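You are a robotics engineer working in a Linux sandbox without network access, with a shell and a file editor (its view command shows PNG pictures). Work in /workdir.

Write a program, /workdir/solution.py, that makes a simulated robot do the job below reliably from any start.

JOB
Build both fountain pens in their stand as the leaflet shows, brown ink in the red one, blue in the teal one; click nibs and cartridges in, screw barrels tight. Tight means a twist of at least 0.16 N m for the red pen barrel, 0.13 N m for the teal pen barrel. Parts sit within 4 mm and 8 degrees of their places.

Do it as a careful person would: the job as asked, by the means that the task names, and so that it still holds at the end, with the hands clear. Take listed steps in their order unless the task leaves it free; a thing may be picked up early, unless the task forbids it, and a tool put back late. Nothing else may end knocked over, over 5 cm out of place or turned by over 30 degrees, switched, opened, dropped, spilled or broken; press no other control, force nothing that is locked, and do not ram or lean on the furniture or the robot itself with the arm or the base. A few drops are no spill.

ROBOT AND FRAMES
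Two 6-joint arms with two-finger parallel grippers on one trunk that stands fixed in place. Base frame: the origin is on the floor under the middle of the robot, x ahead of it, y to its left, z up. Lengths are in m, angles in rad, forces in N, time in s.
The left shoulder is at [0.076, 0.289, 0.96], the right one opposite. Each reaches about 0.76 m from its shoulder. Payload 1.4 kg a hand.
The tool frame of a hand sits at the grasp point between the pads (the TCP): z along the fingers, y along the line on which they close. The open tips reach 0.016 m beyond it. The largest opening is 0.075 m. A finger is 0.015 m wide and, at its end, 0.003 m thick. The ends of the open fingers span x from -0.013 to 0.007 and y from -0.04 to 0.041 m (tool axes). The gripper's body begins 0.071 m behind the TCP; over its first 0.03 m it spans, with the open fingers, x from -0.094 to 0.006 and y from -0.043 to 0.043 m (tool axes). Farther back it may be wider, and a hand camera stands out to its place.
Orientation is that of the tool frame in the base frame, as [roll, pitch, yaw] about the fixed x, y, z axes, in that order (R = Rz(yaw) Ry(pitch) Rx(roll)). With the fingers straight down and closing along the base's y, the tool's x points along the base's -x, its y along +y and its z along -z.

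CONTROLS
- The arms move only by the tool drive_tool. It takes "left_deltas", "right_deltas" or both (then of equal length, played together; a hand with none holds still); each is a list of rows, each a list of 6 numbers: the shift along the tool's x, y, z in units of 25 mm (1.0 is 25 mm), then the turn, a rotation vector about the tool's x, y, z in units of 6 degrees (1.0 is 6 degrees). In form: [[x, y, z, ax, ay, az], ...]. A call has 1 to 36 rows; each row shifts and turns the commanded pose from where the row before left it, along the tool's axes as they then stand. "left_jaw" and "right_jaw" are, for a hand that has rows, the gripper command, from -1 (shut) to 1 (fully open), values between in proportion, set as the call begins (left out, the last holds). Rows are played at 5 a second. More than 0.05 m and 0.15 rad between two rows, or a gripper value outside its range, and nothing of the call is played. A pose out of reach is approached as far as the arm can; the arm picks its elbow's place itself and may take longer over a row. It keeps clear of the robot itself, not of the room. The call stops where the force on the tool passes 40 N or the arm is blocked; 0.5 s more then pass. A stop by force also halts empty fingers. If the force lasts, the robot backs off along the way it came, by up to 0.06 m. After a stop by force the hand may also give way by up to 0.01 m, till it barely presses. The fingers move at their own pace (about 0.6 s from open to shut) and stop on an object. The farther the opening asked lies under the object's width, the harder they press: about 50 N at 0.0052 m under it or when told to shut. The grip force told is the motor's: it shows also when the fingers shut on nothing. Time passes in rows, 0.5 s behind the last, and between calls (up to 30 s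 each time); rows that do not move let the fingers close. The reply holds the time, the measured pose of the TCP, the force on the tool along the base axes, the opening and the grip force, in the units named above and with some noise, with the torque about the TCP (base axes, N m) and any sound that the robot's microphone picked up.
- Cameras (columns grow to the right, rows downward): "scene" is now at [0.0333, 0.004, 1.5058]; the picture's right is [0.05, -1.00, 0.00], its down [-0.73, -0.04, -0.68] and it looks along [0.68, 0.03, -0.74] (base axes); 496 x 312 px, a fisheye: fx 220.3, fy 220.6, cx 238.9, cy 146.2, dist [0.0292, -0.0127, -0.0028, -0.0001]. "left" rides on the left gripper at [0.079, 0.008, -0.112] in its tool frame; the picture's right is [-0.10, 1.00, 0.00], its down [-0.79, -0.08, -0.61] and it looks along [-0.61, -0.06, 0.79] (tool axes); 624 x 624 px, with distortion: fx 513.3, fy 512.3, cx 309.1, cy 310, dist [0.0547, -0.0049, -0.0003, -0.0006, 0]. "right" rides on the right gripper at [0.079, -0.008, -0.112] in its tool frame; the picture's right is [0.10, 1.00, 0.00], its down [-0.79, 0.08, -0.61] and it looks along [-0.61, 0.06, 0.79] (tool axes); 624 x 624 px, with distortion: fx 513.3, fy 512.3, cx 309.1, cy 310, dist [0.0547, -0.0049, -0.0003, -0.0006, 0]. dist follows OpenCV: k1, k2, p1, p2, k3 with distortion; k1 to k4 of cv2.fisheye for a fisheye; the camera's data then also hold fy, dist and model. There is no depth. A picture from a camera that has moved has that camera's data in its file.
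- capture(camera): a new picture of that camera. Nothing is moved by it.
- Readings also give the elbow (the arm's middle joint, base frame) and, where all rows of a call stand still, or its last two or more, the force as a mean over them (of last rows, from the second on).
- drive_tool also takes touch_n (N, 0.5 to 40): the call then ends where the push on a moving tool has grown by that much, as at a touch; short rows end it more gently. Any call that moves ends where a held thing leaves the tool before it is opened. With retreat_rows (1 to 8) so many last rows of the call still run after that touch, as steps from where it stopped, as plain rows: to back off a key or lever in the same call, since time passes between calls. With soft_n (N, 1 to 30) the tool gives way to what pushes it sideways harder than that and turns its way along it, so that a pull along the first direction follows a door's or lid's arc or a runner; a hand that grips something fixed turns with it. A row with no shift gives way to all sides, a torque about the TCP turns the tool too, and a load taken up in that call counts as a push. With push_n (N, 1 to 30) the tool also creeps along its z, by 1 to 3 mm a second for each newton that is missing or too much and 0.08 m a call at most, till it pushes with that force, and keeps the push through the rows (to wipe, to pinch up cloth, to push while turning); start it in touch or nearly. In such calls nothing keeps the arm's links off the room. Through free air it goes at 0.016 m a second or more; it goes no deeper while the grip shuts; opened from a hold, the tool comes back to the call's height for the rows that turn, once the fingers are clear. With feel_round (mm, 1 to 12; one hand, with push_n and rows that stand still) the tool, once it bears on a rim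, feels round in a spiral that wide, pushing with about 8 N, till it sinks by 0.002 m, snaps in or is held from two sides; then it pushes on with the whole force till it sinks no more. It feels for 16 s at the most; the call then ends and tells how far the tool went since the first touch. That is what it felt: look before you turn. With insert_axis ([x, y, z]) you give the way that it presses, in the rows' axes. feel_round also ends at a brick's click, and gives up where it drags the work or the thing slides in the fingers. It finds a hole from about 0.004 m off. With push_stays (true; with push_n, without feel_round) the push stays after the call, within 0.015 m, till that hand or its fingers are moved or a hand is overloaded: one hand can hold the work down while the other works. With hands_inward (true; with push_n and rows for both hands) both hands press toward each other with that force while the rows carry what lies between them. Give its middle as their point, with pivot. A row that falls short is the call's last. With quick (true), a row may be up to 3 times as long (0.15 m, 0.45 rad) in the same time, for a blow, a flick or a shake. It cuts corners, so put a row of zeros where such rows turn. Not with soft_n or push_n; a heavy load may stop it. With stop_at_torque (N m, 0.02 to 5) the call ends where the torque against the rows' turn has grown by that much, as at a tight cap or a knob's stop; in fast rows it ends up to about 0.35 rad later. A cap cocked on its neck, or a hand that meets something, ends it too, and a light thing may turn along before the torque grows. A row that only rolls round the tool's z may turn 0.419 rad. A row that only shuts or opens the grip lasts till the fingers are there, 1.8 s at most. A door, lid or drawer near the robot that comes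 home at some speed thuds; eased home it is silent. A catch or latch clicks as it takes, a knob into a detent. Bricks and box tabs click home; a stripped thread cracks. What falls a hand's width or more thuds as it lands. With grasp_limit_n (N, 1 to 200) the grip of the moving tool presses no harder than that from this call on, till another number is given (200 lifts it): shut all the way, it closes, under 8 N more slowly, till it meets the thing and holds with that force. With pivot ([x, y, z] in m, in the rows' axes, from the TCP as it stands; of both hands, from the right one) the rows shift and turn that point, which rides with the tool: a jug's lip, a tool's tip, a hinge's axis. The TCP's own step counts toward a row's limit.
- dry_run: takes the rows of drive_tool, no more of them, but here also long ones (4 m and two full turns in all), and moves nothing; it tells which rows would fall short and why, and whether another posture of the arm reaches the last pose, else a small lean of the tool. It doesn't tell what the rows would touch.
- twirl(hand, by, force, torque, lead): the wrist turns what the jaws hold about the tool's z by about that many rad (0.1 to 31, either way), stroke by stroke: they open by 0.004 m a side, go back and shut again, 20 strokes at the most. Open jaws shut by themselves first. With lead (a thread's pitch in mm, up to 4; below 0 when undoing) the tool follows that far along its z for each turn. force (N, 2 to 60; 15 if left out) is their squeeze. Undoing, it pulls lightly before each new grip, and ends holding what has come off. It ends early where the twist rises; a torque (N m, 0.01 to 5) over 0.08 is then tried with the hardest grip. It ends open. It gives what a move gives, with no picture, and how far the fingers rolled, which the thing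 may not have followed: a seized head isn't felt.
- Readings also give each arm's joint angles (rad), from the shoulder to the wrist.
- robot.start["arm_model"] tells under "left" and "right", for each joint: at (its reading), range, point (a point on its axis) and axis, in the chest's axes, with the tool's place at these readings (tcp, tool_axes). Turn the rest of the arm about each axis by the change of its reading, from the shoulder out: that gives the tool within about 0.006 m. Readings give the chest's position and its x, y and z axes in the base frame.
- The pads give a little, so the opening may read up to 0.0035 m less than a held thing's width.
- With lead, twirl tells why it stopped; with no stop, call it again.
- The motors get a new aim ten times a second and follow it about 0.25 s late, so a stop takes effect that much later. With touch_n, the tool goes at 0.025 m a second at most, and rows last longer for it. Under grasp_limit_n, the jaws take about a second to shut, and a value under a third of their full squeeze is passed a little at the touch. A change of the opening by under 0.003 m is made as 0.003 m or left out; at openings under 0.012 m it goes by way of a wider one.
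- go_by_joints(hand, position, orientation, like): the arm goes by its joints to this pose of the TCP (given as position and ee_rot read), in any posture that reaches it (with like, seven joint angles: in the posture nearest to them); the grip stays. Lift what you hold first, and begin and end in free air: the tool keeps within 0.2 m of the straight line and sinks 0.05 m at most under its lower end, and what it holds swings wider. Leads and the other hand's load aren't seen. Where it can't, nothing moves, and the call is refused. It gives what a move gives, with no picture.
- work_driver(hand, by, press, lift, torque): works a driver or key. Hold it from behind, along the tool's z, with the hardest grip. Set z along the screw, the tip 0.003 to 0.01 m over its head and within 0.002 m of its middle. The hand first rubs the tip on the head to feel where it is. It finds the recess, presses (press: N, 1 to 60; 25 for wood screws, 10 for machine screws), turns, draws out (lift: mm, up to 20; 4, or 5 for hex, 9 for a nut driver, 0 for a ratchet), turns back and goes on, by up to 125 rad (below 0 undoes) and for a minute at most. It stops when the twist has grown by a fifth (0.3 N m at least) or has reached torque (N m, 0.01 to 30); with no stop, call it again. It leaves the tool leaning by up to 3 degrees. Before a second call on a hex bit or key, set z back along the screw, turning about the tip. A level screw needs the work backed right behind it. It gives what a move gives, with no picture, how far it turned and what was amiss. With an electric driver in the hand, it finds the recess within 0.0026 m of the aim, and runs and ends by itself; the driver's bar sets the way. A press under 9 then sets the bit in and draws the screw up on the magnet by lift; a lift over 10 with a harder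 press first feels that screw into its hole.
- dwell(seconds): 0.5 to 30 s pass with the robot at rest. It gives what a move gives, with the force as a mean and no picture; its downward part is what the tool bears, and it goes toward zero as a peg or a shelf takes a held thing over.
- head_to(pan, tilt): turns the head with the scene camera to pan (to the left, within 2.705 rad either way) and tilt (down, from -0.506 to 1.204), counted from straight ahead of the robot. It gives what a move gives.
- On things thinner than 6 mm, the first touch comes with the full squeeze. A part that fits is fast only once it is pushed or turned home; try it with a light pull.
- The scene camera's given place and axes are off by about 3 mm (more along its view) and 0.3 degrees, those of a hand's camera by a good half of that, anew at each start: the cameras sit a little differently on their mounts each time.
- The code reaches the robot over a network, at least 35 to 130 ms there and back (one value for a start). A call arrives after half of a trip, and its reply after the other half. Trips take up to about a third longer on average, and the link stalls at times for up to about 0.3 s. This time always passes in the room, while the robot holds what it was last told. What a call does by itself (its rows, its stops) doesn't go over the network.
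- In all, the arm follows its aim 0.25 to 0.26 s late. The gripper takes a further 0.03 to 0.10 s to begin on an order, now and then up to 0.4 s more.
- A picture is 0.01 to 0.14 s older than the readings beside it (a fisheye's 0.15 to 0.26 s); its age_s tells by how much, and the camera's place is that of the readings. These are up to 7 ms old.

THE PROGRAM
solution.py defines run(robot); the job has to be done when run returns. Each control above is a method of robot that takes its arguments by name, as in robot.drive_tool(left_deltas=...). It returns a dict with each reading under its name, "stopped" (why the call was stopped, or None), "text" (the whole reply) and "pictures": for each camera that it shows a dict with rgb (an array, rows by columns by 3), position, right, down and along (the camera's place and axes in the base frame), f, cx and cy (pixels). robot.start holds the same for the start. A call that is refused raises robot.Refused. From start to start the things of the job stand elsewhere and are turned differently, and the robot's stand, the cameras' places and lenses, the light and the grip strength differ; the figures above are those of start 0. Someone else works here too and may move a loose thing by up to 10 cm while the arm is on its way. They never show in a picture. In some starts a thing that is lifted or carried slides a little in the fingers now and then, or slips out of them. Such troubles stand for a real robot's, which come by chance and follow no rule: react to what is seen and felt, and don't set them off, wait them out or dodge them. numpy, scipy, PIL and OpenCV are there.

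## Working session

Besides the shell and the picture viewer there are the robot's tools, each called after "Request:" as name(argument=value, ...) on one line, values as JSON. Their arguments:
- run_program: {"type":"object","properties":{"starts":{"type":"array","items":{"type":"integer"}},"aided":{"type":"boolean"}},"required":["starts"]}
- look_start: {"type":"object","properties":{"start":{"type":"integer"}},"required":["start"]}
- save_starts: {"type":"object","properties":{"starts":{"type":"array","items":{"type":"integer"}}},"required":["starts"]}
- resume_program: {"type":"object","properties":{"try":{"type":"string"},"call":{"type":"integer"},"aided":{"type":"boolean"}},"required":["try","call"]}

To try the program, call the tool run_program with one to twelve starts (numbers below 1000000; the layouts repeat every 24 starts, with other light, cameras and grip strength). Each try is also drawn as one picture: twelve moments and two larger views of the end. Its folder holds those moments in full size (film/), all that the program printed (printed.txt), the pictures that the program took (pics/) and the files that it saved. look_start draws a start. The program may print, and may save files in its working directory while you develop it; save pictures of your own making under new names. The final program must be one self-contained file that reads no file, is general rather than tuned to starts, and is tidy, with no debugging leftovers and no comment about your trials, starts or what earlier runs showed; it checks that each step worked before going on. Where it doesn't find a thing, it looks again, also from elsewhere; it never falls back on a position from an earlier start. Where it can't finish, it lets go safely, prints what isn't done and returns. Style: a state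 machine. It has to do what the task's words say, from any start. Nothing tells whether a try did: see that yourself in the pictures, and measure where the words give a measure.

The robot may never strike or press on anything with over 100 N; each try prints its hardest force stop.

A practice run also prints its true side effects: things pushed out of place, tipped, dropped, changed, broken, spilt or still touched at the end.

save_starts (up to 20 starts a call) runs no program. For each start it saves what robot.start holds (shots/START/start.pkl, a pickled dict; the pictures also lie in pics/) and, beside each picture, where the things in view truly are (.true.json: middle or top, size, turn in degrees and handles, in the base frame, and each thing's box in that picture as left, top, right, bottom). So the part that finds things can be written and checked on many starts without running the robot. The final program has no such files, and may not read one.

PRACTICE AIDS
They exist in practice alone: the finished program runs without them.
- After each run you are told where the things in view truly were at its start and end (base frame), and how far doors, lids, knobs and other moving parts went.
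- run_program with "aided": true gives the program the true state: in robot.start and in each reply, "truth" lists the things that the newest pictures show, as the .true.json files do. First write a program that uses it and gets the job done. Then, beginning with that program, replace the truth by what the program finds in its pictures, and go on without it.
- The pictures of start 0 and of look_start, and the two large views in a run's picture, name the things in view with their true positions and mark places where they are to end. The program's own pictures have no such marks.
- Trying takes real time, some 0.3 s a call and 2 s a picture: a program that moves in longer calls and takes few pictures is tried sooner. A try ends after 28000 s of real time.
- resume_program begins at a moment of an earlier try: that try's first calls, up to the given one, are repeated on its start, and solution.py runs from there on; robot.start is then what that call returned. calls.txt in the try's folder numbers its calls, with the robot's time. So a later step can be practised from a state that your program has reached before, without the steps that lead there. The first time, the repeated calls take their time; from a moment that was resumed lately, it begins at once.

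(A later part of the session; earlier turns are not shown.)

```bash
cd /workdir/dev; cat src/j_job.py
```

```text
# ---------------------------------------------------------------------------------------------
# The job
# ---------------------------------------------------------------------------------------------

HEAD_VIEWS = ((0.0, 1.0), (0.25, 1.15), (-0.25, 0.85), (0.5, 0.9), (-0.5, 1.1))
MOST_TROUBLES = 9
PRESS_FORCES = (5, 9, 12, 14.5, 17, 19, 21, 24, 27)
ROCKING_FORCE = 2.0
TIGHT = {RED: 0.16, TEAL: 0.13}


class Job:
    """The state machine. Each state does one step, checks it, and returns the next state."""

    def __init__(self, robot):
        self.rig = Rig(robot)
        self.world = self.rig.world
        self.bench = Bench(self.world)
        self.order = self.part = self.view = self.screwing = None
        self.last_seen = {}
        self.troubles = 0

    def run(self):
        state = self.survey
        while state:
            try:
                state = state()
            except Trouble as trouble:
                print(f"{self.part.name if self.part else 'table'}: {trouble}")
                self.troubles += 1
                if self.part:
                    self.part.troubles += 1
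                state = None if state == self.finish else self.recover if self.troubles < 4 * MOST_TROUBLES else self.finish
        self.report()

    # States

    def survey(self):
        """Takes the arms out of the way and finds the big things."""
        for hand in sorted(HANDS, key=lambda hand: self.world.tool(hand).p[0]):
            self.rig.park(hand)
        for pan, tilt in HEAD_VIEWS:
            if self.bench.survey(self.rig.head_picture(pan, tilt)):
                break
        if self.bench.overview is None:
            raise Trouble("the stand, the holders and the leaflet are not all to be seen")
        for part in self.bench.parts:
            if part.parent is None and (part.local is not None or part.kind is NIB):
                self.lose(part)
                self.bench.find_lying(self.bench.overview, part)
        return self.choose

    def choose(self):
        """Takes the parts in the leaflet's order; within a step, the farther pen comes first."""
        kinds = (CAP, NIB, INK, BARREL)
        parts = self.order = self.order or sorted(self.bench.parts, key=lambda part: (kinds.index(part.kind), -self.socket(part)[0]))
        due = [part for part in parts if not part.done and max(part.troubles, self.troubles / 3) < MOST_TROUBLES
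               and all(other.done for other in parts[:parts.index(part)] if other.cap is part.cap)]
        held = [part for part in parts if part.held]
        self.part = (held + due + [None])[0]
        if self.part is None:
            return self.finish
        if self.part.held:
            return self.insert if self.part in due else self.lay
        if self.part.local is None:
            return self.find
        return self.check if self.part.parent is self.part.base else self.pick

    def find(self):
        """Looks for a part whose place is not known: with the head, then with the hands, all over the table."""
        part, world, bench = self.part, self.world, self.bench
        for pan, tilt in HEAD_VIEWS[1:3]:
            if bench.find_lying(self.rig.head_picture(pan, tilt), part) and part.troubles % 3 != 2:
                return self.pick
            world.forget(part)
        places = [part.place(world).along(part.shape.length / 2)]
        places += [world.pose(part.holder) @ part.kind.slot.along(0.03)] if part.holder else []
        spots = bench.search_spots()
        places += list(spots[np.argsort(norm(spots - self.last_seen.get(part, places[0])))])
        for place in places:
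            hand = min(HANDS, key=lambda hand: norm(place - arm_base(hand)))
            if self.watch(hand, place[None], lambda sight: -sight[2], distances=(0.27, 0.33)):
                if bench.find_standing(self.view, part) or bench.find_lying(self.view, part):
                    return self.choose
        part.troubles += 3
        raise Trouble("it is nowhere to be seen")

    def pick(self):
        part = self.part
        grip = self.choose_grip(part)
        self.approach(part, grip)
        if part.parent is None:
            better = self.choose_grip(part, like=grip)
            if better is not grip:
                self.approach(part, better)
            grip = better
        self.close_in(part, grip)
        self.grab(part, grip)
        self.lift(part)
        return self.insert

    def insert(self):
        """Lines the held part up over its base, with the other hand's camera as a second eye, and lowers it in."""
        part, world, rig = self.part, self.world, self.rig
        hand, kind, helper = part.parent, part.kind, OTHER[part.parent]
        score, spin = placing_spin(world, hand, part, part.local)
        if not np.isfinite(score):
            return self.lay

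        def tool(rise):
            lifted = 0 if kind is CAP else part.cap.offset(world)[2]
            return carrying(part.local, part.place(world, rise - lifted), spin)

        self.go(hand, tool(kind.entry + SEAT_ROOM), tool(kind.lowered))
        self.allow_slip(part)
        seen = self.look(hand)
        mouth = part.place(world, kind.entry).p
        own_sight = unit((mouth - world.tool(hand) @ world.arms[hand].mount.p) * LEVEL)
        targets = np.array([mouth, world.pose(part).p, world.pose(part).along(kind.reach - 10 * MM)])
        if not self.watch(helper, targets, lambda sight: side_view(sight, own_sight), [part, part.base]):
            raise Trouble("the other hand finds no place to watch from")
        if not (seen.get(part.base) or self.seen.get(part.base)):
            raise Trouble(f"the {part.base.name} is not where it was")
        self.settle_over(part, tool)
        rig.sounds = ""
        for attempt in range(6):
            came_along = not self.line_up(part, tool)
            rig.swing(hand, tool(kind.entry - 5 * MM).p[2] - world.tool(hand).p[2])
            rig.slide(hand, tool(min(kind.lowered, kind.entry - 18 * MM)), free=False)
            self.allow_contact(part)
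            self.allow_sway(part, 2.5 * DEG)
            self.look(helper)
            print("lowered", part.offset(world) / MM, self.seen.get(part), self.seen.get(part.base))
            if came_along or part.has_entered(world):
                break
            rig.slide(hand, world.tool(hand).shifted((kind.entry + 10 * MM - part.offset(world)[2]) * UP))
            self.allow_slip(part, 0.3)
            self.allow_sway(part, DEG, lift=5 * MM)
        else:
            raise Trouble("it does not find its way in")
        if kind is INK:
            return self.press
        self.release(part)
        return self.check

    def check(self):
        """Looks at a part in its base, and tells what it still needs."""
        part, world = self.part, self.world
        middle = part.place(world).along(part.shape.length - 0.015)
        seen = any([self.look(hand).get(part) for hand in HANDS if self.sees(hand, middle)])
        for hand in sorted(HANDS, key=lambda hand: norm(middle - arm_base(hand))):
            if not seen and self.watch(hand, middle + np.outer([-0.015, 0.015], UP), side_view, [part]):
                seen = self.seen.get(part)
        if not seen:
            self.lose(part)
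            raise Trouble("it is not in its place")
        rise = part.offset(world)[2]
        print("check", part.name, part.offset(world) / MM)
        if part.kind is BARREL and not part.tight:
            return self.hold
        if part.kind is BARREL and rise > 2.6 * MM:
            part.tight = False
            raise Trouble("it is tight, but not down")
        home = part.clicked or part.kind not in (NIB, INK) or (part.presses > 1 and rise < 0.4 * part.kind.loose)
        if not home or rise > (2.2 if part.kind is INK else 3) * MM:
            return self.press if part.troubles < MOST_TROUBLES else self.choose
        part.done = True
        self.bench.put_in_base(part, 0.0, 0.1 * MM)
        print(f"The {part.name} is in.")
        return self.choose

    def press(self):
        """Presses a part straight down till it clicks."""
        part, world, rig = self.part, self.world, self.rig
        if not part.held:
            grips = pressing_grips(world, part)
            if not grips:
                raise Trouble("there is no grip to press it with")
            grip = grips[int(part.troubles) // 2 % min(3, len(grips))]
            rig.sounds = ""
            self.approach(part, grip)
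            self.close_in(part, grip)
            self.grab(part, grip)
        try:
            self.straighten(part)
            self.bear_down(part)
        finally:
            part.clicked = "snap" in rig.sounds
            self.release(part, 0.0 if part.clicked else None)
        part.presses += 1
        part.troubles += part.kind is CAP or not part.clicked
        return self.check

    def hold(self):
        """One hand takes the cap, so that the pen does not turn along with its barrel."""
        barrel, world, rig = self.part, self.world, self.rig
        plans = screwing_plans(world, barrel.cap)
        if not plans:
            raise Trouble("there is no room for both hands")
        self.screwing = plan = plans[min(3 * int(barrel.troubles), len(plans) - 1)]
        print("plan", plan.hold.hand, plan.hold.tilt / DEG, plan.hold.spin / DEG, plan.hold.height, plan.turn.tilt / DEG, plan.turn.spin / DEG, plan.turn.height, plan.angle / DEG)
        rig.park(plan.turn.hand)
        self.approach(barrel.cap, plan.hold, TURN_GAP)
        self.close_in(barrel.cap, plan.hold, TURN_GAP)
        self.shut_on(barrel.cap, plan.hold.hand)
        world.doubt(barrel.cap, 1.5 * DEG * LEVEL, 0)
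        return self.reach

    def reach(self):
        """The other hand goes round the barrel. An empty stroke tells what the joints' friction reads as."""
        barrel, plan, hand = self.part, self.screwing, self.screwing.turn.hand
        self.approach(barrel, plan.turn, TURN_GAP, alone=False)
        self.close_in(barrel, plan.turn, TURN_GAP)
        self.rig.follow(hand, self.rig.readings_for(hand, plan.stroke(self.world.pose(barrel))), free=False, rest=3)
        plan.free_twists.append(self.twist())
        self.look(hand)
        return self.turn

    def turn(self):
        """One stroke. The fingers slip on the barrel before they overdo it; they squeeze harder once it is down."""
        barrel, world, rig, plan = self.part, self.world, self.rig, self.screwing
        hand, pen = plan.turn.hand, world.pose(barrel)
        rig.follow(hand, rig.readings_for(hand, plan.stroke(pen)[::-1]), gap=TURN_GAP, wait=3)
        world.doubt(barrel.cap, 0.4 * DEG * LEVEL, 0)
        world.doubt(barrel, 0, 0.5 * MM * UP)
        if self.look(hand).get(barrel) is False:
            raise Trouble("it is not to be seen between the fingers")
        pen = world.pose(barrel)
        start = plan.stroke(pen)[0]
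        rig.settle(hand, start, 1.5 * MM, slack=(UP, 2), tries=2)
        rig.sounds = ""
        self.shut_on(barrel, hand, plan.squeeze)
        upright = Pose(p=np.r_[self.socket(barrel)[:2], pen.p[2] - 3 * MM])
        rig.follow(hand, rig.readings_for(hand, plan.stroke(pen, upright)), free=False, rest=3)
        barrel.turned += plan.angle
        plan.felt(self.twist(), barrel.turned, TIGHT[barrel.colour])
        print("stroke", round(barrel.turned / DEG), plan.squeeze, "%.3f" % self.twist(), rig.sounds, barrel.offset(world)[2] / MM, angle_between(pen.axis, UP) / DEG)
        if "crack" in rig.sounds:
            barrel.troubles = MOST_TROUBLES
            raise Trouble("its thread cracked")
        barrel.tight = plan.is_tight(TIGHT[barrel.colour])
        if not barrel.tight and len(plan.twists) * plan.angle > 1.2 * THREAD:
            raise Trouble("it does not get tight")
        return self.let_go if barrel.tight else self.turn

    def let_go(self):
        barrel, plan = self.part, self.screwing
        print(f"The {barrel.name} took a twist of {max(plan.twists):.2f} N m.")
        for hand in (plan.turn.hand, plan.hold.hand):
            self.rig.relax(hand)
        for hand in (plan.turn.hand, plan.hold.hand):
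            self.rig.jaw(hand, TURN_GAP)
            self.back_off(hand)
        self.world.doubt(barrel.cap, 1.5 * DEG * LEVEL, 0)
        self.bench.put_in_base(barrel, 0.0, 2 * MM)
        return self.check

    def lay(self):
        """Lays the held part on a free spot, turned so that it can be taken up in a better grip."""
        part, world, rig = self.part, self.world, self.rig
        hand, spin = part.parent, grip_on(part).spin
        rig.park(OTHER[hand])
        for room in (0.06, 0.045, 0.03):
            poses = laying_poses(world, part, self.bench.free_spots(room, hand))[:12:3]
            tool = next((tool for tool in (carrying(part.local, pose, spin) for pose in poses)
                         if rig.travel(hand, tool.shifted(0.035 * UP))), None)
            if tool:
                break
        else:
            return self.set_down
        self.allow_slip(part)
        self.look(hand)
        for height in (10, 5, 0, -4):
            if not rig.pressed(hand):
                rig.slide(hand, tool.shifted(height * MM * UP), free=height > 5)
        rig.relax(hand)
        pose = world.pose(part)
        rig.jaw(hand, 2 * part.shape.radius + 14 * MM)
        middle = pose.along(part.kind.waist) * LEVEL + (TABLE + part.shape.radius) * UP
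        world.put(part, None, lying_pose(middle, part.kind.waist, bearing(pose.axis)), [DEG, DEG, 8 * DEG],
                  5 * MM * LEVEL + 0.3 * MM * UP, part.shape.centre[2])
        self.back_off(hand)
        self.spot_again(hand, part)
        part.troubles += 0.5
        return self.choose

    def set_down(self):
        """Lets go of a part that can be neither put in nor laid level, just over a free spot."""
        part, hand = self.part, self.part.parent
        part.troubles += 2
        for spot in self.bench.free_spots(0.03, hand):
            R = tool_axes(bearing(spot - arm_base(hand)), 10 * DEG)
            ends = [R @ part.local.along(height) for height in (0, part.shape.length)]
            tool = Pose(R, spot + max(18 * MM, *(4 * MM - end[2] for end in ends)) * UP)
            if self.rig.travel(hand, tool.shifted(0.035 * UP)):
                self.rig.slide(hand, tool, free=False)
                self.rig.jaw(hand, TURN_GAP)
                self.lose(part)
                self.back_off(hand)
                return self.choose
        raise Trouble("there is no place to set it down")

    def recover(self):
        """Frees the fingers of what they are not carrying, backs off and looks at the table anew."""
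        for hand in sorted(HANDS, key=lambda hand: -self.world.tool(hand).p[2]):
            with contextlib.suppress(Trouble):
                self.withdraw(hand)
        return self.survey

    def finish(self):
        """Leaves both hands empty and clear of the table."""
        for part in self.bench.parts:
            if part.held:
                self.part = part
                with contextlib.suppress(Trouble):
                    self.set_down()
        self.recover()
        for hand in HANDS:
            with contextlib.suppress(Trouble):
                self.rig.park(hand)

    def report(self):
        missing = [part.name for part in self.bench.parts if not part.done]
        print("Not done: " + ", ".join(missing) if missing else "Both pens are built.")

    # Looking

    def socket(self, part):
        return part.cap.place(self.world).p

    def look(self, hand):
        """Takes a picture with a hand's camera; gives, for each thing that should show, whether it does."""
        for part in self.bench.parts:
            if part.held and self.rig.gap(part.parent) < 2.5 * MM:
                self.lose(part)
                raise Trouble("it slipped out of the fingers")
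        self.view = self.rig.picture(hand)
        world, before = self.world, self.world.snapshot()
        self.seen = world.observe(self.view)
        at_stake = [self.bench.stand, *self.bench.holders, self.part, self.part.base]
        missed = [thing for thing in dict.fromkeys(at_stake) if self.seen.get(thing) is False]
        if missed:
            first = world.snapshot()
            world.restore(before)
            for thing in missed:
                self.doubt_anew(thing)
            seen = world.observe(self.view, missed)
            if any(map(seen.get, missed)):
                self.seen = seen
            else:
                world.restore(first)
        return self.seen

    def doubt_anew(self, thing):
        """Allows for a thing having moved more than was expected."""
        if thing.parent in HANDS:
            self.allow_slip(thing, 3)
        elif thing.parent is None:
            self.world.doubt(thing, 4 * DEG * UP, 7 * MM * LEVEL)
        elif thing.parent is thing.base:
            self.bench.put_in_base(thing, thing.offset(self.world)[2], 3 * MM)
        else:
            self.bench.put_in_slot(thing, thing.parent)

    def sees(self, hand, point):
        seen_from = (self.world.tool(hand) @ self.world.arms[hand].mount).inv() @ point
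        return seen_from[2] < 0.36 and angle_between(seen_from, UP) < 28 * DEG

    def watch(self, hand, targets, merit, wanted=(), **options):
        """Takes a hand's camera to where it sees the target points, and looks. While one of the `wanted`
        things does not show, it tries other sides. False if it gets to no such place."""
        tried = []

        def rate(sight):
            return merit(sight) - 3 * sum(max(0, 1 - angle_between(sight, old) / (30 * DEG)) for old in tried)

        while len(tried) < 3 and not (tried and all(map(self.seen.get, wanted))):
            if not any(self.rig.travel(hand, tool, gap=FULL_GAP)
                       for tool in viewpoints(self.world, hand, targets, rate, **options)[:6]):
                break
            self.look(hand)
            tried.append(unit(np.mean(targets, axis=0) - self.world.eye(self.view).p))
        return bool(tried)

    def spot_again(self, hand, part):
        """Looks at a part that lies on the table; it may have rolled or been moved."""
        self.lose(part)
        self.look(hand)
        if not self.bench.find_lying(self.view, part):
            raise Trouble("it is not where it was")

    def lose(self, part):
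        if part.local is not None:
            self.last_seen[part] = self.world.pose(part).p
        self.world.forget(part)

    def allow_slip(self, part, amount=1.0):
        self.world.doubt(part, amount * np.array([0.1, 4, 0.1]) * DEG, amount * np.array([2, 0.05, 2]) * MM)

    def allow_sway(self, part, tilt, lift=0.1 * MM):
        """A part may have tilted the pen that it goes into, or drawn it up in its socket."""
        if part.kind is not CAP:
            self.world.put(part.cap, part.cap.base, part.cap.seat, tilt * LEVEL, 0.3 * MM * LEVEL + lift * UP, 12 * MM)

    def allow_contact(self, part):
        self.allow_slip(part, 0.5)
        self.world.shake(part.parent, 2.0)

    # Moving

    def go(self, hand, tool, then, alone=True, **options):
        """Travels to a tool pose; the other arm is parked first if it is in the way there or at the pose after."""
        if alone and not arms_apart(self.world, hand, [tool, then]):
            self.rig.park(OTHER[hand])
        if not self.rig.travel(hand, tool, **options):
            if alone:
                self.rig.park(OTHER[hand])
            if not self.rig.travel(hand, tool, **options):
                raise Trouble(f"the {hand} arm finds no free way")

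    def choose_grip(self, part, like=None):
        """A grip with which the part can be put in, or else laid down anew; `like` is kept while it will do."""
        world, pose = self.world, self.world.pose(part)
        grips = fetching_grips(world, part)
        if not grips and is_lying(pose):
            grips = moving_grips(world, part)
        if not grips:
            raise Trouble("there is no grip on it")
        same = [grip for grip in grips if like and (grip.hand, grip.tilt) == (like.hand, like.tilt)]
        if same and np.isfinite(rate_grips(world, part, [like], [pose], 0.04)[0]):
            return like
        return grips[int(part.troubles) // 2 % min(3, len(grips))]

    def approach(self, part, grip, gap=None, alone=True):
        """Travels to a hand's breadth from the grip, and makes sure that the part is there."""
        world, hand = self.world, grip.hand
        pose = world.pose(part)
        back = 0.06 if joint_margin(world.arms[hand].read_joints(grip.tool(pose, 0.06))) > 0.05 else 0.04
        self.go(hand, grip.tool(pose, back), grip.tool(pose), alone, gap=gap or opening_for(part) + 8 * MM)
        if part.parent is None:
            return self.spot_again(hand, part)
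        block = part.parent if part.parent in self.bench.holders else self.bench.stand
        world.doubt(block, 0.3 * DEG * UP, MM * LEVEL)
        if not any(map(self.look(hand).get, world.family(block))):
            raise Trouble(f"the {block.name} is not where it was")

    def close_in(self, part, grip, gap=None):
        """Brings the open fingers round the part, correcting by sight on the way."""
        world, rig, hand = self.world, self.rig, grip.hand
        lying, seen = part.parent is None, False
        for back, tolerance, slack in ((0.025, 1.8 * MM, 3), (0.005 if lying else 0, 1.4 * MM, 1)):
            rig.slide(hand, grip.tool(world.pose(part), back), gap=gap or opening_for(part))
            seen |= any(map(self.look(hand).get, world.family(part)))
            if not seen:
                if part.troubles >= 2 and not part.done:
                    self.lose(part)
                raise Trouble(f"the {part.name} is not to be seen before the fingers")
            goal = grip.tool(world.pose(part), back)
            if rig.settle(hand, goal, tolerance, slack=(goal.axis, slack)) > 5 * MM:
                raise Trouble("the fingers do not get to their place")
        if lying and not rig.pressed(hand):
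            rig.slide(hand, grip.tool(world.pose(part), -0.003), free=False)

    def line_up(self, part, tool):
        """Looks from both sides and corrects, till the held part needs no more correcting.
        False if it sits in the mouth of its base already, and has lifted the pen."""
        world, hand = self.world, part.parent
        for _ in range(3):
            seen = [self.look(eye).get(part) for eye in (hand, OTHER[hand])]
            if part.in_mouth(world) and part.cap.offset(world)[2] > 3 * MM:
                return False
            if not any(seen) and part.troubles < 1:
                raise Trouble("it is not to be seen in the fingers")
            before = world.pose(part).p
            self.settle_over(part, tool)
            if norm(world.pose(part).p - before) < 4 * MM:
                break
        return True

    def settle_over(self, part, tool):
        """Brings the held part's foot onto the shoulder's arc through the mouth of its base; `tool` gives the
        tool's pose for a rise over the seat."""
        hand, foot = part.parent, part.local.p
        if not can_place(self.world, part, tool(part.kind.lowered)):
            raise Trouble("it has turned in the fingers")
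        goal, beyond = (self.rig.on_shoulder_arc(hand, tool(part.kind.entry - 1.5 * MM), height) for height in (0.015, 0.016))
        off = self.rig.settle(hand, goal, 0.5 * MM, foot, (unit(beyond @ foot - goal @ foot), 13), 2.5 * DEG, tries=8)
        print("lined", round(off / MM, 2), part.offset(self.world) / MM)

    def straighten(self, part):
        """Sets a held part that has entered its base upright, where the shoulder alone will take it home."""
        world, hand, mouth = self.world, part.parent, part.local.along(part.kind.entry)
        tool = world.tool(hand).turned(rot_between(world.pose(part).axis, UP), world.tool(hand) @ mouth)
        home = tool.shifted(np.r_[self.socket(part)[:2], part.place(world, part.kind.entry + 2 * MM).p[2]] - tool @ mouth)
        self.rig.slide(hand, self.rig.on_shoulder_arc(hand, home, max(part.kind.loose - 2 * MM, 0)), free=False)

    def bear_down(self, part):
        """Presses harder step by step, as far as the arm can; a stretched arm gains by pressing a little outward."""
        rig, hand = self.rig, part.parent
        q, point = rig.joints(hand), part.local.along(part.kind.reach + 5 * MM)
        outward = unit((self.world.tool(hand).p - arm_base(hand)) * LEVEL)
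        across = ROCKING_FORCE * np.cross(outward, UP)

        def aims(forces):
            return [(force, aim) for force in forces if (aim := rig.bearing_aim(hand, q, point, force)) is not None]

        for newtons in PRESS_FORCES[:2] if part.kind is CAP else PRESS_FORCES:
            within_reach = aims(newtons * (share * outward - UP) for share in np.arange(0, 0.45, 0.05))
            if not within_reach or "snap" in rig.sounds:
                break
            force, aim = within_reach[0]
            rig.send(hand, [aim], rest=2)
            print("press", newtons, rig.force(hand), rig.sounds, force @ outward)
            if newtons > 14 and "snap" not in rig.sounds:
                rig.send(hand, [side for _, side in aims([force + across, force - across]) for _ in range(3)] + [aim])
                print("press", newtons + 0.5, rig.force(hand), rig.sounds)
        rig.send(hand, [aim for _, aim in aims([-5 * UP, 0 * UP])], rest=2)

    def shut_on(self, part, hand, squeeze=FULL_SQUEEZE):
        self.rig.jaw(hand, 0, squeeze)
        width = (self.rig.gap(hand) + 1.4 * MM) / (2 * part.shape.radius)
        if not (0.55 < width < 1.4 if part.parent is None else abs(width - 1) * part.shape.radius < 1.2 * MM):
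            raise Trouble(f"the {hand} fingers closed to {self.rig.gap(hand) / MM:.1f} mm")

    def grab(self, part, grip):
        world, hand = self.world, grip.hand
        self.shut_on(part, hand)
        part.local = part.local.turned(rot_z(grip.skew), part.local.along(grip.height))
        world.hand_over(part, hand, grip.height)
        world.doubt(part, 3 * DEG, np.array([1, 3, 1.5]) * MM)
        for height in (grip.height - 0.01, grip.height + 0.01):
            world.constrain(part, height, EY, 0, 0.2 * MM)
        world.doubt(part, 0.3 * grip.skew, 0.005 * grip.skew)

    def lift(self, part):
        hand = part.parent
        self.rig.slide(hand, self.world.tool(hand).shifted(0.04 * UP), free=False)
        self.allow_slip(part)
        self.look(hand)

    def release(self, part, rise=None):
        """Lets go of a part that stands in its base."""
        hand = part.parent
        self.rig.relax(hand)
        self.rig.jaw(hand, 2 * part.shape.radius + 16 * MM)
        self.bench.put_in_base(part, part.kind.loose if rise is None else rise, 4 * MM)
        if part.kind is not CAP:
            self.world.doubt(part.cap, DEG * LEVEL, 0)
        self.back_off(hand)

    def withdraw(self, hand):
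        """Takes a hand up from the work. It keeps a part unless that stands in its base."""
        world, rig = self.world, self.rig
        part = next((part for part in self.bench.parts if part.parent == hand), None)
        if part and rig.gap(hand) < 2.5 * MM:
            self.lose(part)
        if part and part.held and (part.has_entered(world) or part.in_mouth(world)):
            self.release(part)
        elif world.tool(hand).p[2] < TABLE + 0.2:
            rig.relax(hand)
            if not (part and part.held):
                rig.jaw(hand, max(rig.gap(hand), TURN_GAP))
            self.back_off(hand, upward=bool(part))

    def back_off(self, hand, upward=False):
        tool = self.world.tool(hand)
        inward = unit((arm_base(hand) - tool.p) * LEVEL)
        for way in (UP, unit(UP + 0.4 * inward), unit(UP + inward)) if upward else (-tool.axis, unit(UP - tool.axis), UP):
            if joint_margin(self.world.arms[hand].read_joints(tool.shifted(0.05 * way))) > 0:
                return self.rig.slide(hand, tool.shifted(0.05 * way), free=False)

    def twist(self):
        """The twist between the two hands about the pen's axis, as read."""
        pen, plan = self.world.pose(self.part), self.screwing
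        return (self.rig.twist_on(plan.turn.hand, pen) - self.rig.twist_on(plan.hold.hand, pen)) / 2


def side_view(sight, other_sight=None):
    """Rates a line of sight: best is one from the side and, if another is given, across that."""
    across = 1 if other_sight is None else norm(np.cross(sight, other_sight))
    return 1.5 * across * (1 - 0.5 * sight[2] ** 2) - 2 * max(0, 0.3 + sight[2])


def run(robot):
    Job(robot).run()
```

```bash
cd /workdir/dev; cat src/e_rig.py src/f1_plan.py
```

```text
# ---------------------------------------------------------------------------------------------
# Driving the arms
# ---------------------------------------------------------------------------------------------

STIFFNESS = np.array([80.0, 80.0, 80.0, 10.0, 10.0, 10.0])
FRICTION_BAND = np.array([0.35, 1.5, 1.0, 1.2, 0.92, 0.78]) * DEG
FRICTION_BIAS = np.array([0, -0.25, -0.2, 0, 0, 0]) * DEG
JOINT_SCATTER = np.array([0.06, 0.3, 0.4, 0.3, 0.1, 0.2]) * DEG
TRUST = np.array([0.5, 0.35, 0.3, 0.3, 0.5, 0.4])
PRESSING_WAY = np.array([0, 1, 0, -0.5, 0, 0])
MOST_TURN_LEAD = 18.5 * DEG
MOST_WRIST_LEAD = 8 * DEG
FULL_GAP = 0.075
FULL_SQUEEZE = 200
REST_ROW = [0.0] * 6


class Trouble(Exception):
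    """A step did not work out."""


def within_range(q):
    return np.clip(q, JOINT_LOW + 0.02, JOINT_HIGH - 0.01)


class Servo:
    """One arm's commanded joints. A joint moves only once its aim leads it by enough to beat its
    friction; that lead is learnt for both ways."""

    def __init__(self, hand, q):
        self.hand, self.aim = hand, q.copy()
        self.forth, self.back = FRICTION_BIAS + FRICTION_BAND, FRICTION_BIAS - FRICTION_BAND

    def load(self, q):
        """The friction of the shoulder and of the elbow grows with the weight on them."""
        _, points, axes = arm_chain(self.hand, q)
        lever = np.abs(np.cross(axes[1:3], points[4] - points[1:3])[:, 2])
        return np.r_[1, (lever + 0.04) / [0.39, 0.29], 1, 1, 1]

    def lead(self, q, way=0):
        return self.load(q) * (self.forth * (1 + way) + self.back * (1 - way)) / 2

    def aims_along(self, q, path):
        """Aims that draw the joints from q through the path, and the way that each joint goes last."""
        lead, way, aims = self.aim - q, np.zeros(6), []
        for goal in path:
            moving = np.abs(goal - q) > 0.015 * DEG
            way = np.where(moving, np.sign(goal - q), way)
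            wanted = np.where(moving, self.lead(goal, way), lead)
            if not aims and np.abs(wanted - lead).max() > 0.3 * DEG:
                aims.append(q + lead + 0.9 * (wanted - lead))
            q, lead = np.where(moving, goal, q), wanted
            aims.append(q + lead)
        return aims, way

    def learn(self, before, after, aim, way):
        stuck = np.abs(after - before) < 0.03 * DEG
        surprise = (aim - after + way * stuck * 0.04 * DEG - self.lead(after, way)) / self.load(after)
        change = np.abs(way) * np.clip(surprise, -DEG, DEG) * np.where(stuck, 0.7, TRUST)
        shared = np.clip(norm(after - before) / (8 * DEG), 0, 0.5)
        self.forth = self.forth + change * np.where(way > 0, 1, shared)
        self.back = self.back + change * np.where(way < 0, 1, shared)
        width = np.clip(self.forth - self.back, 1.2 * FRICTION_BAND, 3.2 * FRICTION_BAND)
        self.forth, self.back = (np.where(way < 0, self.back + width, self.forth),
                                 np.where(way < 0, self.back, self.forth - width))

    def rows(self, aims):
        """The rows of drive_tool that lead through these aims."""
        rows = []
        for aim in aims:
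            aim = within_range(aim)
            start, end = forward(self.hand, self.aim), forward(self.hand, aim)
            count = int(max(norm(end.p - start.p) / 0.035, np.abs(aim - self.aim).sum() / 0.14)) + 1
            for share in np.arange(1, count + 1) / count:
                end = forward(self.hand, self.aim + share * (aim - self.aim))
                step = start.inv() @ end
                rows.append(np.r_[step.p / 0.025, vec_of(step.R) / (6 * DEG)].tolist())
                start = end
            self.aim = aim
        return rows


class Rig:
    """The robot, kept in step with the filter."""

    def __init__(self, robot):
        self.robot = robot
        start = robot.start
        pictures = {hand: start["pictures"].get(hand) or robot.capture(camera=hand)["pictures"][hand] for hand in HANDS}
        views = [View(hand, pictures[hand]) for hand in HANDS]
        self.world = World({view.camera: self.read_pose(start, view.camera).inv() @ view.given for view in views})
        self.reply = None
        self.sounds = ""
        self.take(start)
        for view in views:
            self.world.sight_fingers(view)
        self.servos = {hand: Servo(hand, self.joints(hand)) for hand in HANDS}
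        for hand in HANDS:
            self.rest(hand)

    # Readings

    @staticmethod
    def read_pose(reply, hand):
        return Pose(Rotation.from_euler("xyz", reply[hand + "_ee_rot"]).as_matrix(), reply[hand + "_position"])

    def joints(self, hand):
        return self.world.arms[hand].q

    def gap(self, hand):
        return self.world.arms[hand].gap

    def force(self, hand):
        return np.array(self.reply[hand + "_ft_force"])

    def pressed(self, hand):
        """Whether the force on the tool is more than the joints' friction explains."""
        return self.force(hand)[2] > 8 or norm(self.force(hand)) > 14

    def twist_on(self, hand, line):
        """The torque on the tool about the z axis of a pose."""
        lever = self.world.tool(hand).p - line.p
        return (self.reply[hand + "_torque"] + np.cross(lever, self.force(hand))) @ line.axis

    def take(self, reply):
        self.reply = reply
        self.sounds += str(reply.get("heard") or "")
        for hand in HANDS:
            self.take_joints(hand, np.delete(reply[hand + "_joint angles"], 2), self.read_pose(reply, hand))
            self.world.arms[hand].gap = reply[hand + "_finger_gap"]
        return reply

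    def take_joints(self, hand, q, pose):
        """The joint angles are told coarsely; the tool's pose refines them."""
        tool = forward(hand, q)
        weight = np.array([6, 6, 6, 1, 1, 1])
        J = jacobian(hand, q, tool.p) * weight[:, None]
        left = np.r_[pose.p - tool.p, vec_of(pose.R @ tool.R.T)] * weight
        self.world.joints_read(hand, q + np.linalg.solve(J.T @ J + 0.1 * np.eye(6), J.T @ left))

    def picture(self, camera):
        view = View(camera, self.robot.capture(camera=camera)["pictures"][camera])
        if camera in HANDS:
            self.take_joints(camera, self.joints(camera), view.given @ self.world.arms[camera].mount.inv())
            self.world.sight_fingers(view)
        return view

    def head_picture(self, pan, tilt):
        self.take(self.robot.head_to(pan=pan, tilt=tilt))
        return self.picture("scene")

    # Moves

    def send(self, hand, aims, gap=None, squeeze=FULL_SQUEEZE, wait=0, rest=1):
        """Plays the aims between rows of waiting and of rest; the fingers start for `gap` at once."""
        servo = self.servos[hand]
        rows = [REST_ROW] * wait + servo.rows(aims) + [REST_ROW] * rest
        options = {}
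        if gap is not None:
            options = {hand + "_jaw": float(np.clip(2 * gap / FULL_GAP - 1, -1, 1)), "grasp_limit_n": squeeze}
        for first in range(0, len(rows), 36):
            reply = self.take(self.robot.drive_tool(**{hand + "_deltas": rows[first:first + 36]}, **options))
            if reply["stopped"] or "out of reach" in reply["text"]:
                servo.aim = self.joints(hand).copy()
                self.set_aim(hand, servo.aim + servo.lead(servo.aim))
                raise Trouble(f"the {hand} arm was stopped ({reply['stopped'] or 'out of reach'})")

    def set_aim(self, hand, aim):
        """Sets the commanded joints outright; False if that is refused."""
        aim = within_range(aim)
        tool = forward(hand, aim)
        try:
            self.take(self.robot.go_by_joints(hand=hand, position=tool.p.tolist(), like=np.insert(aim, 2, 0).tolist(),
                                              orientation=Rotation.from_matrix(tool.R).as_euler("xyz").tolist()))
        except self.robot.Refused:
            return False
        self.servos[hand].aim = aim
        return True

    def step_to(self, hand, aim):
        """A short step of the aim in free air. Rows are the second choice: at full reach they lose a little of it."""
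        if not self.set_aim(hand, aim):
            self.send(hand, [aim])

    def rest(self, hand):
        """Puts each aim midway in its joint's friction, so that the joint stays put while others move."""
        self.step_to(hand, self.joints(hand) + self.servos[hand].lead(self.joints(hand)))

    def follow(self, hand, path, free=True, **options):
        """Draws the joint readings through the path; in free air the friction is learnt on the way."""
        servo, before = self.servos[hand], self.joints(hand)
        aims, way = servo.aims_along(before, path)
        self.send(hand, aims, **options)
        if free:
            self.rest(hand)
            if np.abs(self.joints(hand) - path[-1]).max() > 4 * DEG:
                raise Trouble(f"the {hand} arm does not follow")
            servo.learn(before, self.joints(hand), aims[-1], way)

    def nudge(self, hand, step):
        """Moves joints by a small step in free air."""
        servo, before, way = self.servos[hand], self.joints(hand), np.sign(step)
        aim = before + step + servo.lead(before, way)
        self.step_to(hand, aim)
        self.rest(hand)
        servo.learn(before, self.joints(hand), aim, way)

    def readings_for(self, hand, tools):
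        path = [self.world.arms[hand].read_joints(tool) for tool in tools]
        if any(joint_margin(q) < 0 for q in path):
            raise Trouble(f"the {hand} arm does not reach that far")
        return path

    def slide(self, hand, goal, **options):
        """Goes straight to a true tool pose."""
        start = self.world.tool(hand)
        count = int(max(norm(goal.p - start.p), 0.1 * norm(vec_of(start.R.T @ goal.R))) / 0.008) + 1
        tools = [start.toward(goal, (i + 1) / count) for i in range(count)]
        self.follow(hand, self.readings_for(hand, tools), **options)

    def travel(self, hand, goal, widening=0.15, **options):
        """Goes round everything to a true tool pose; False if there is no way."""
        q = self.world.arms[hand].read_joints(goal)
        gap = max(self.gap(hand), options.get("gap") or 0)
        route = plan_route(Room(self.world, hand), q, gap, widening) if joint_margin(q) > 0 else None
        if route:
            self.follow(hand, route, **options)
        return bool(route)

    def park(self, hand):
        goal = self.world.arms[hand].tool(parked(hand))
        if norm(self.world.tool(hand).p - goal.p) < 0.04:
            return
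        if not any(self.travel(hand, goal, widening) for widening in (0.15, 0.04, 0, -0.04)):
            raise Trouble(f"the {hand} arm has no free way back")

    def miss(self, hand, goal, point):
        """The shift of a point in the tool's frame, and the turn, that are left to the goal."""
        tool = self.world.tool(hand)
        return goal @ point - tool @ point, vec_of(goal.R @ tool.R.T)

    def settle(self, hand, goal, tolerance, point=(0, 0, 0), slack=(UP, 1.0), turn=2 * DEG, tries=6):
        """Brings a point of the tool to its place in the goal pose, and tells how far off it stays. Along the
        direction in `slack` it may be that many times further off, and it may be turned by `turn`.
        Each joint that moves adds its own scatter, so as few move as will do."""
        direction, times = slack
        weight = np.diag([1, 1, 1] + [tolerance / turn] * 3)
        weight[:3, :3] -= (1 - 1 / times) * np.outer(direction, direction)
        for attempt in range(tries + 1):
            wanted = weight @ np.concatenate(self.miss(hand, goal, point))
            off = max(norm(np.cross(wanted[:3], direction)), abs(wanted[:3] @ direction), norm(wanted[3:]))
            if off < tolerance * (1 + 0.07 * attempt) or attempt == tries or (attempt and self.pressed(hand)):
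                return off
            J = weight @ jacobian(hand, self.world.arms[hand].true_joints(self.joints(hand)), self.world.tool(hand) @ point)
            used = np.array(list(itertools.product((0, 1), repeat=6))[1:])
            normal = J.T @ J * used[:, None] * used[..., None] + 1e-6 * np.eye(6)
            steps = np.linalg.solve(normal, (J.T @ wanted * used)[..., None])[..., 0]
            cost = norm(steps @ J.T - wanted) ** 2 + used @ (norm(J.T) * JOINT_SCATTER) ** 2
            self.nudge(hand, steps[cost.argmin()] * used[cost.argmin()])

    def on_shoulder_arc(self, hand, tool, height):
        """The pose that the shoulder alone takes a tool pose to, this much higher up. With only one joint
        moving, friction cannot bend the tool's path."""
        _, points, axes = arm_chain(hand, self.world.arms[hand].true_joints(self.joints(hand)))
        shoulder, axis = self.world.arms[hand].base @ points[1], self.world.arms[hand].base.R @ axes[1]
        return tool.turned(rot_vec(axis * height / np.cross(axis, tool.p - shoulder)[2]), shoulder)

    def swing(self, hand, height):
        """Raises or lowers the tool by the shoulder alone."""
        q, tool = self.joints(hand), forward(hand, self.joints(hand))
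        step = np.eye(6)[1] * height / jacobian(hand, q, tool.p)[2, 1]
        self.follow(hand, [q + share * step for share in np.linspace(0.2, 1, 5)], free=False)

    def jaw(self, hand, gap, squeeze=FULL_SQUEEZE):
        self.send(hand, [], gap, squeeze, rest=2 if squeeze == FULL_SQUEEZE else 6)

    def relax(self, hand):
        """Takes the strain out of the arm, so that it does not jump when the fingers open."""
        self.send(hand, [self.joints(hand) + self.servos[hand].lead(self.joints(hand))])

    def bearing_aim(self, hand, q, point, force):
        """The aim at which the tool, held up at these readings, bears on a point of it with a force.
        None if the aim would be turned so far from the tool that the arm counts as blocked."""
        true = self.world.arms[hand].true_joints(q)
        J = jacobian(hand, true, forward(hand, true) @ point)
        lead = J[:3].T @ force / STIFFNESS + self.servos[hand].lead(q, PRESSING_WAY * np.any(force))
        return q + lead if norm(J[3:] @ lead) < MOST_TURN_LEAD and np.abs(lead[3:]).max() < MOST_WRIST_LEAD else None
# ---------------------------------------------------------------------------------------------
# Keeping clear
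# ---------------------------------------------------------------------------------------------

FINGER_WIRE = np.unique(np.vstack([piece.wire(0.02) for piece in FINGERS[1]]).round(5), axis=0)
BODY_WIRE = np.vstack([piece.wire(0.04) for piece in PALM + CAMERA_BODY])
HAND_BALLS = np.array([(0, 0, -5, 22), (-12, 0, -30, 35), (-15, 0, -68, 52), (-65, 0, -68, 52),
                       (-48, 0, -120, 44), (30, 0, -121, 22), (87, 0, -123, 32)]) * MM
LEVER_DOUBT = 0.035
ROBOT_PLATE = Convex(box_corners((-0.1, 0.168), (-0.5, 0.5), (0.77, 0.868)))
ROBOT_MAST = Convex(box_corners((-0.3, 0.0), (-0.2, 0.2), (0.77, 1.7)))


def arm_balls(arm, q, with_hand=False):
    """Balls around the forearm and the wrist, for true joint angles."""
    tool, points, axes = arm_chain(arm.hand, q)
    forearm = np.linspace(points[2], points[3], 6)
    motor = points[4] + np.outer([0, 0.04, 0.07], SIDE[arm.hand] * axes[4])
    hand = HAND_BALLS if with_hand else HAND_BALLS[:0]
    return arm.base @ np.vstack([forearm, motor, tool @ hand[:, :3]]), np.r_[[0.045] * 6, [0.036] * 3, hand[:, 3]]


def room_between(balls, others):
    return (norm(balls[0][:, None] - others[0]) - balls[1][:, None] - others[1]).min(initial=1.0)


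def arms_apart(world, hand, tools):
    """Whether the other arm, where it is, is well away from these poses of a hand."""
    arm, other = world.arms[hand], world.arms[OTHER[hand]]
    there = arm_balls(other, other.true_joints(other.q), True)
    return all(room_between(arm_balls(arm, q, True), there) > 0.04 for q in map(arm.joints_at, tools) if q is not None)


class Room:
    """What one hand has to keep clear of. Its fingers and its load may touch the things in `touching`, and come
    down to a `floor`. Even its aim, which lies `dip` lower while it presses, must stay off the robot's own plate."""

    def __init__(self, world, hand, touching=(), without_other_arm=False, floor=None, dip=0.0):
        self.world, self.hand, self.arm, self.floor, self.dip = world, hand, world.arms[hand], floor, dip
        carried = [thing for part in world.things if part.parent == hand for thing in world.family(part)]
        self.load = [(thing.shape, world.tool(hand).inv() @ world.pose(thing)) for thing in carried]
        self.solids = [(thing.shape, world.pose(thing), thing in touching)
                       for thing in world.things if thing not in carried]
        self.solids += [(shape, pose, False) for shape, pose in world.scenery]
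        balls = [(pose @ shape.balls()[0], shape.balls()[1], np.full(len(shape.balls()[1]), touch))
                 for shape, pose, touch in self.solids]
        self.other = (np.zeros((0, 3)), np.zeros(0))
        if not without_other_arm:
            other = world.arms[OTHER[hand]]
            self.other = arm_balls(other, other.true_joints(other.q), True)
        balls.append((*self.other, np.zeros(len(self.other[1]), bool)))
        self.centres, self.radii, self.touch = (np.concatenate(column) for column in zip(*balls))

    def clearance(self, tools, gap, load=None, most=0.06):
        """The least room around the hand at each pose, less an allowance far from the fingertips."""
        R, p = np.array([tool.R for tool in tools]), np.array([tool.p for tool in tools])
        fingers = FINGER_WIRE + [0, gap / 2, 0]
        own = np.vstack([fingers, fingers * [1, -1, 1], BODY_WIRE])
        points = own @ R.transpose(0, 2, 1) + p[:, None]
        if self.floor:
            points[:, own[:, 2] > -0.02, 2] = np.maximum(points[:, own[:, 2] > -0.02, 2], self.floor + 0.018)
        room = self.outside(points, LEVER_DOUBT * norm(own), False)

        middle = p + R @ [0, 0, -0.09]
        near = norm(self.centres - np.clip(self.centres, middle.min(0), middle.max(0))) < 0.15 + most + self.radii
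        if near.any():
            local = (self.centres[near] - p[:, None]) @ R
            size = self.radii[near] + LEVER_DOUBT * norm(local)
            for piece in PALM + CAMERA_BODY:
                room = np.minimum(room, (piece.distance(local) - size).min(1))
            local[..., 1] = np.abs(local[..., 1]) - gap / 2
            for piece in FINGERS[1]:
                room = np.minimum(room, (piece.distance(local) - size + self.touch[near]).min(1))

        for shape, pose in self.load if load is None else load:
            centres = (pose @ shape.balls()[0]) @ R.transpose(0, 2, 1) + p[:, None]
            room = np.minimum(room, self.outside(centres, shape.balls()[1], True))
        return np.minimum(room, most)

    def outside(self, points, radii, is_load):
        """For each set of balls, how far it is from the table, the big things and, for a load, the parts."""
        room = np.minimum(points[..., 2] - TABLE, ROBOT_PLATE.distance(points - self.dip * UP))
        room = np.minimum(room, ROBOT_MAST.distance(points))
        for shape, pose, touch in self.solids:
            if not touch if is_load else isinstance(shape, Convex):
                room = np.minimum(room, shape.distance(pose.inv() @ points))
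        return (room - radii).min(1)

    def arm_clearance(self, q):
        """The room around the forearm and the wrist, for true joint angles."""
        centres, radii = arm_balls(self.arm, q)
        return min(self.outside(centres[None], radii, False)[0], room_between((centres, radii), self.other))

    def path_clearance(self, path, gap):
        """The room at each of these joint readings."""
        true = [self.arm.true_joints(q) for q in path]
        return np.minimum(self.clearance([self.arm.base @ forward(self.hand, q) for q in true], gap),
                          [self.arm_clearance(q) for q in true])


def joint_line(start, end, step=0.05):
    count = int(np.abs((end - start) * [1, 1, 1, 0.6, 0.6, 0.4]).sum() / step) + 1
    return list(np.linspace(start, end, count + 1)[1:])


def plan_route(room, goal, gap, widening, margin=0.02):
    """Joint readings that lead to the goal readings with room to spare, or None. Where there is little room
    at an end, it has to grow at the rate of `widening` away from there."""
    world, hand = room.world, room.hand
    start = room.arm.q
    ends = [forward(hand, start), forward(hand, goal)]
    end_room = room.path_clearance([start, goal], gap)

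    def free(a, b):
        path = joint_line(a, b, 0.035)
        tools = [forward(hand, q) for q in path]
        allowed = margin
        for end, given in zip(ends, end_room):
            away = np.array([norm(tool.p - end.p) + 0.1 * norm(vec_of(tool.R.T @ end.R)) for tool in tools])
            allowed = np.minimum(allowed, given - MM + widening * away)
        return (room.path_clearance(path, gap) >= allowed).all()

    def raised(end, height):
        return inverse(hand, end.shifted(height * UP + 0.4 * height * unit(arm_base(hand) - end.p) * [1, 1, 0]))

    def detours():
        yield []
        for height in (0.03, 0.06, 0.1, 0.15):
            a, b = (raised(end, height) for end in ends)
            yield from ([a], [b], [a, b])
        for _ in range(60):
            a, b = (inverse(hand, end.shifted(world.random.uniform([-0.08, -0.08, 0], [0.03, 0.08, 0.15])))
                    for end in ends)
            yield [a, b]
            yield [a, parked(hand), b]

    for vias in detours():
        corners = [start] + vias + [goal]
        legs = list(zip(corners, corners[1:]))
        if all(joint_margin(q) > 0.03 for q in vias) and all(free(a, b) for a, b in legs):
            return [q for a, b in legs for q in joint_line(a, b, 0.09)]
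    return None


def parked(hand):
    return inverse(hand, Pose(tool_axes(0, 10 * DEG), [0.27, 0.42 * SIDE[hand], 1.0]))


def ease(q):
    """Scores joint angles by their margin, and by how much farther the elbow could still stretch."""
    return -1.0 if q is None else min((joint_margin(q) - 0.07) / 0.16, (65 * (q[2] - JOINT_LOW[2]) ** 2 - 3) / 12)


def rate_poses(room, options, gap, load=None, need=3 * MM):
    """Scores lists of true tool poses by their worst joint margin and room: 0 is just fit, 1 is ample."""
    arm = room.arm
    scores = np.full(len(options), -np.inf)
    for i, tools in enumerate(options):
        if all(joint_margin(arm.joints_at(tool)) > 0 for tool in tools):
            scores[i] = min(ease(arm.read_joints(tool)) for tool in tools)
    fit = np.flatnonzero(scores > 0)
    if len(fit):
        clear = room.clearance([tool for i in fit for tool in options[i]], gap, load, most=0.03)
        scores[fit] = np.minimum(scores[fit], (clear.reshape(len(fit), -1).min(1) - need) / (10 * MM))
    for i in np.flatnonzero(scores > 0):
        scores[i] = min(scores[i], room.arm_clearance(arm.joints_at(options[i][0])) / 0.02)
    return np.where(scores > 0, np.minimum(scores, 1) + 0.05 * np.minimum(scores, 2), -np.inf)


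def viewpoints(world, hand, targets, merit, distances=(0.2, 0.25, 0.32, 0.4, 0.5), margin=0.02):
    """Tool poses from which the hand's camera sees the target points, the best first: nothing
    should be before them, and something plain behind. `merit` rates the camera's line of sight."""
    middle = np.mean(targets, axis=0)
    mount = world.arms[hand].mount
    sight = mount.R @ unit([0, -0.22, 1])
    tools, scores = [], []
    for heading, tilt, distance in itertools.product(range(-135, 136, 15), (-10, 5, 20, 35, 48), distances):
        R = tool_axes(heading * DEG, tilt * DEG)
        tools.append(Pose(R, middle - R @ (mount.p + distance * sight)))
        scores.append(merit(R @ sight) - 4 * distance)
    scores = scores + 0.5 * rate_poses(Room(world, hand), [[tool] for tool in tools], FULL_GAP, need=margin)
    solids = world.solids(hand, without=hand)
    around = [(shape, pose) for shape, pose in solids
              if not (isinstance(shape, Lathe) and shape.distance(pose.inv() @ targets).min() < 3 * MM)]
    for i in np.argsort(-scores)[:60]:
        eye = tools[i] @ mount.p
        rays, distance = unit(targets - eye), norm(targets - eye)
        depth, colour, _ = cast_all(around, eye, rays)
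        on_table = targets[:, 2] - TABLE < 0.24 * -rays[:, 2]
        plain_backdrop = np.where(np.isfinite(depth), np.isin(colour, (GREY, WOOD)), on_table)
        scores[i] += 10 - 3 * np.mean(depth < distance - 0.02) + 0.6 * np.mean(plain_backdrop)
    return [tools[i] for i in np.argsort(-scores)[:40] if np.isfinite(scores[i])]
```

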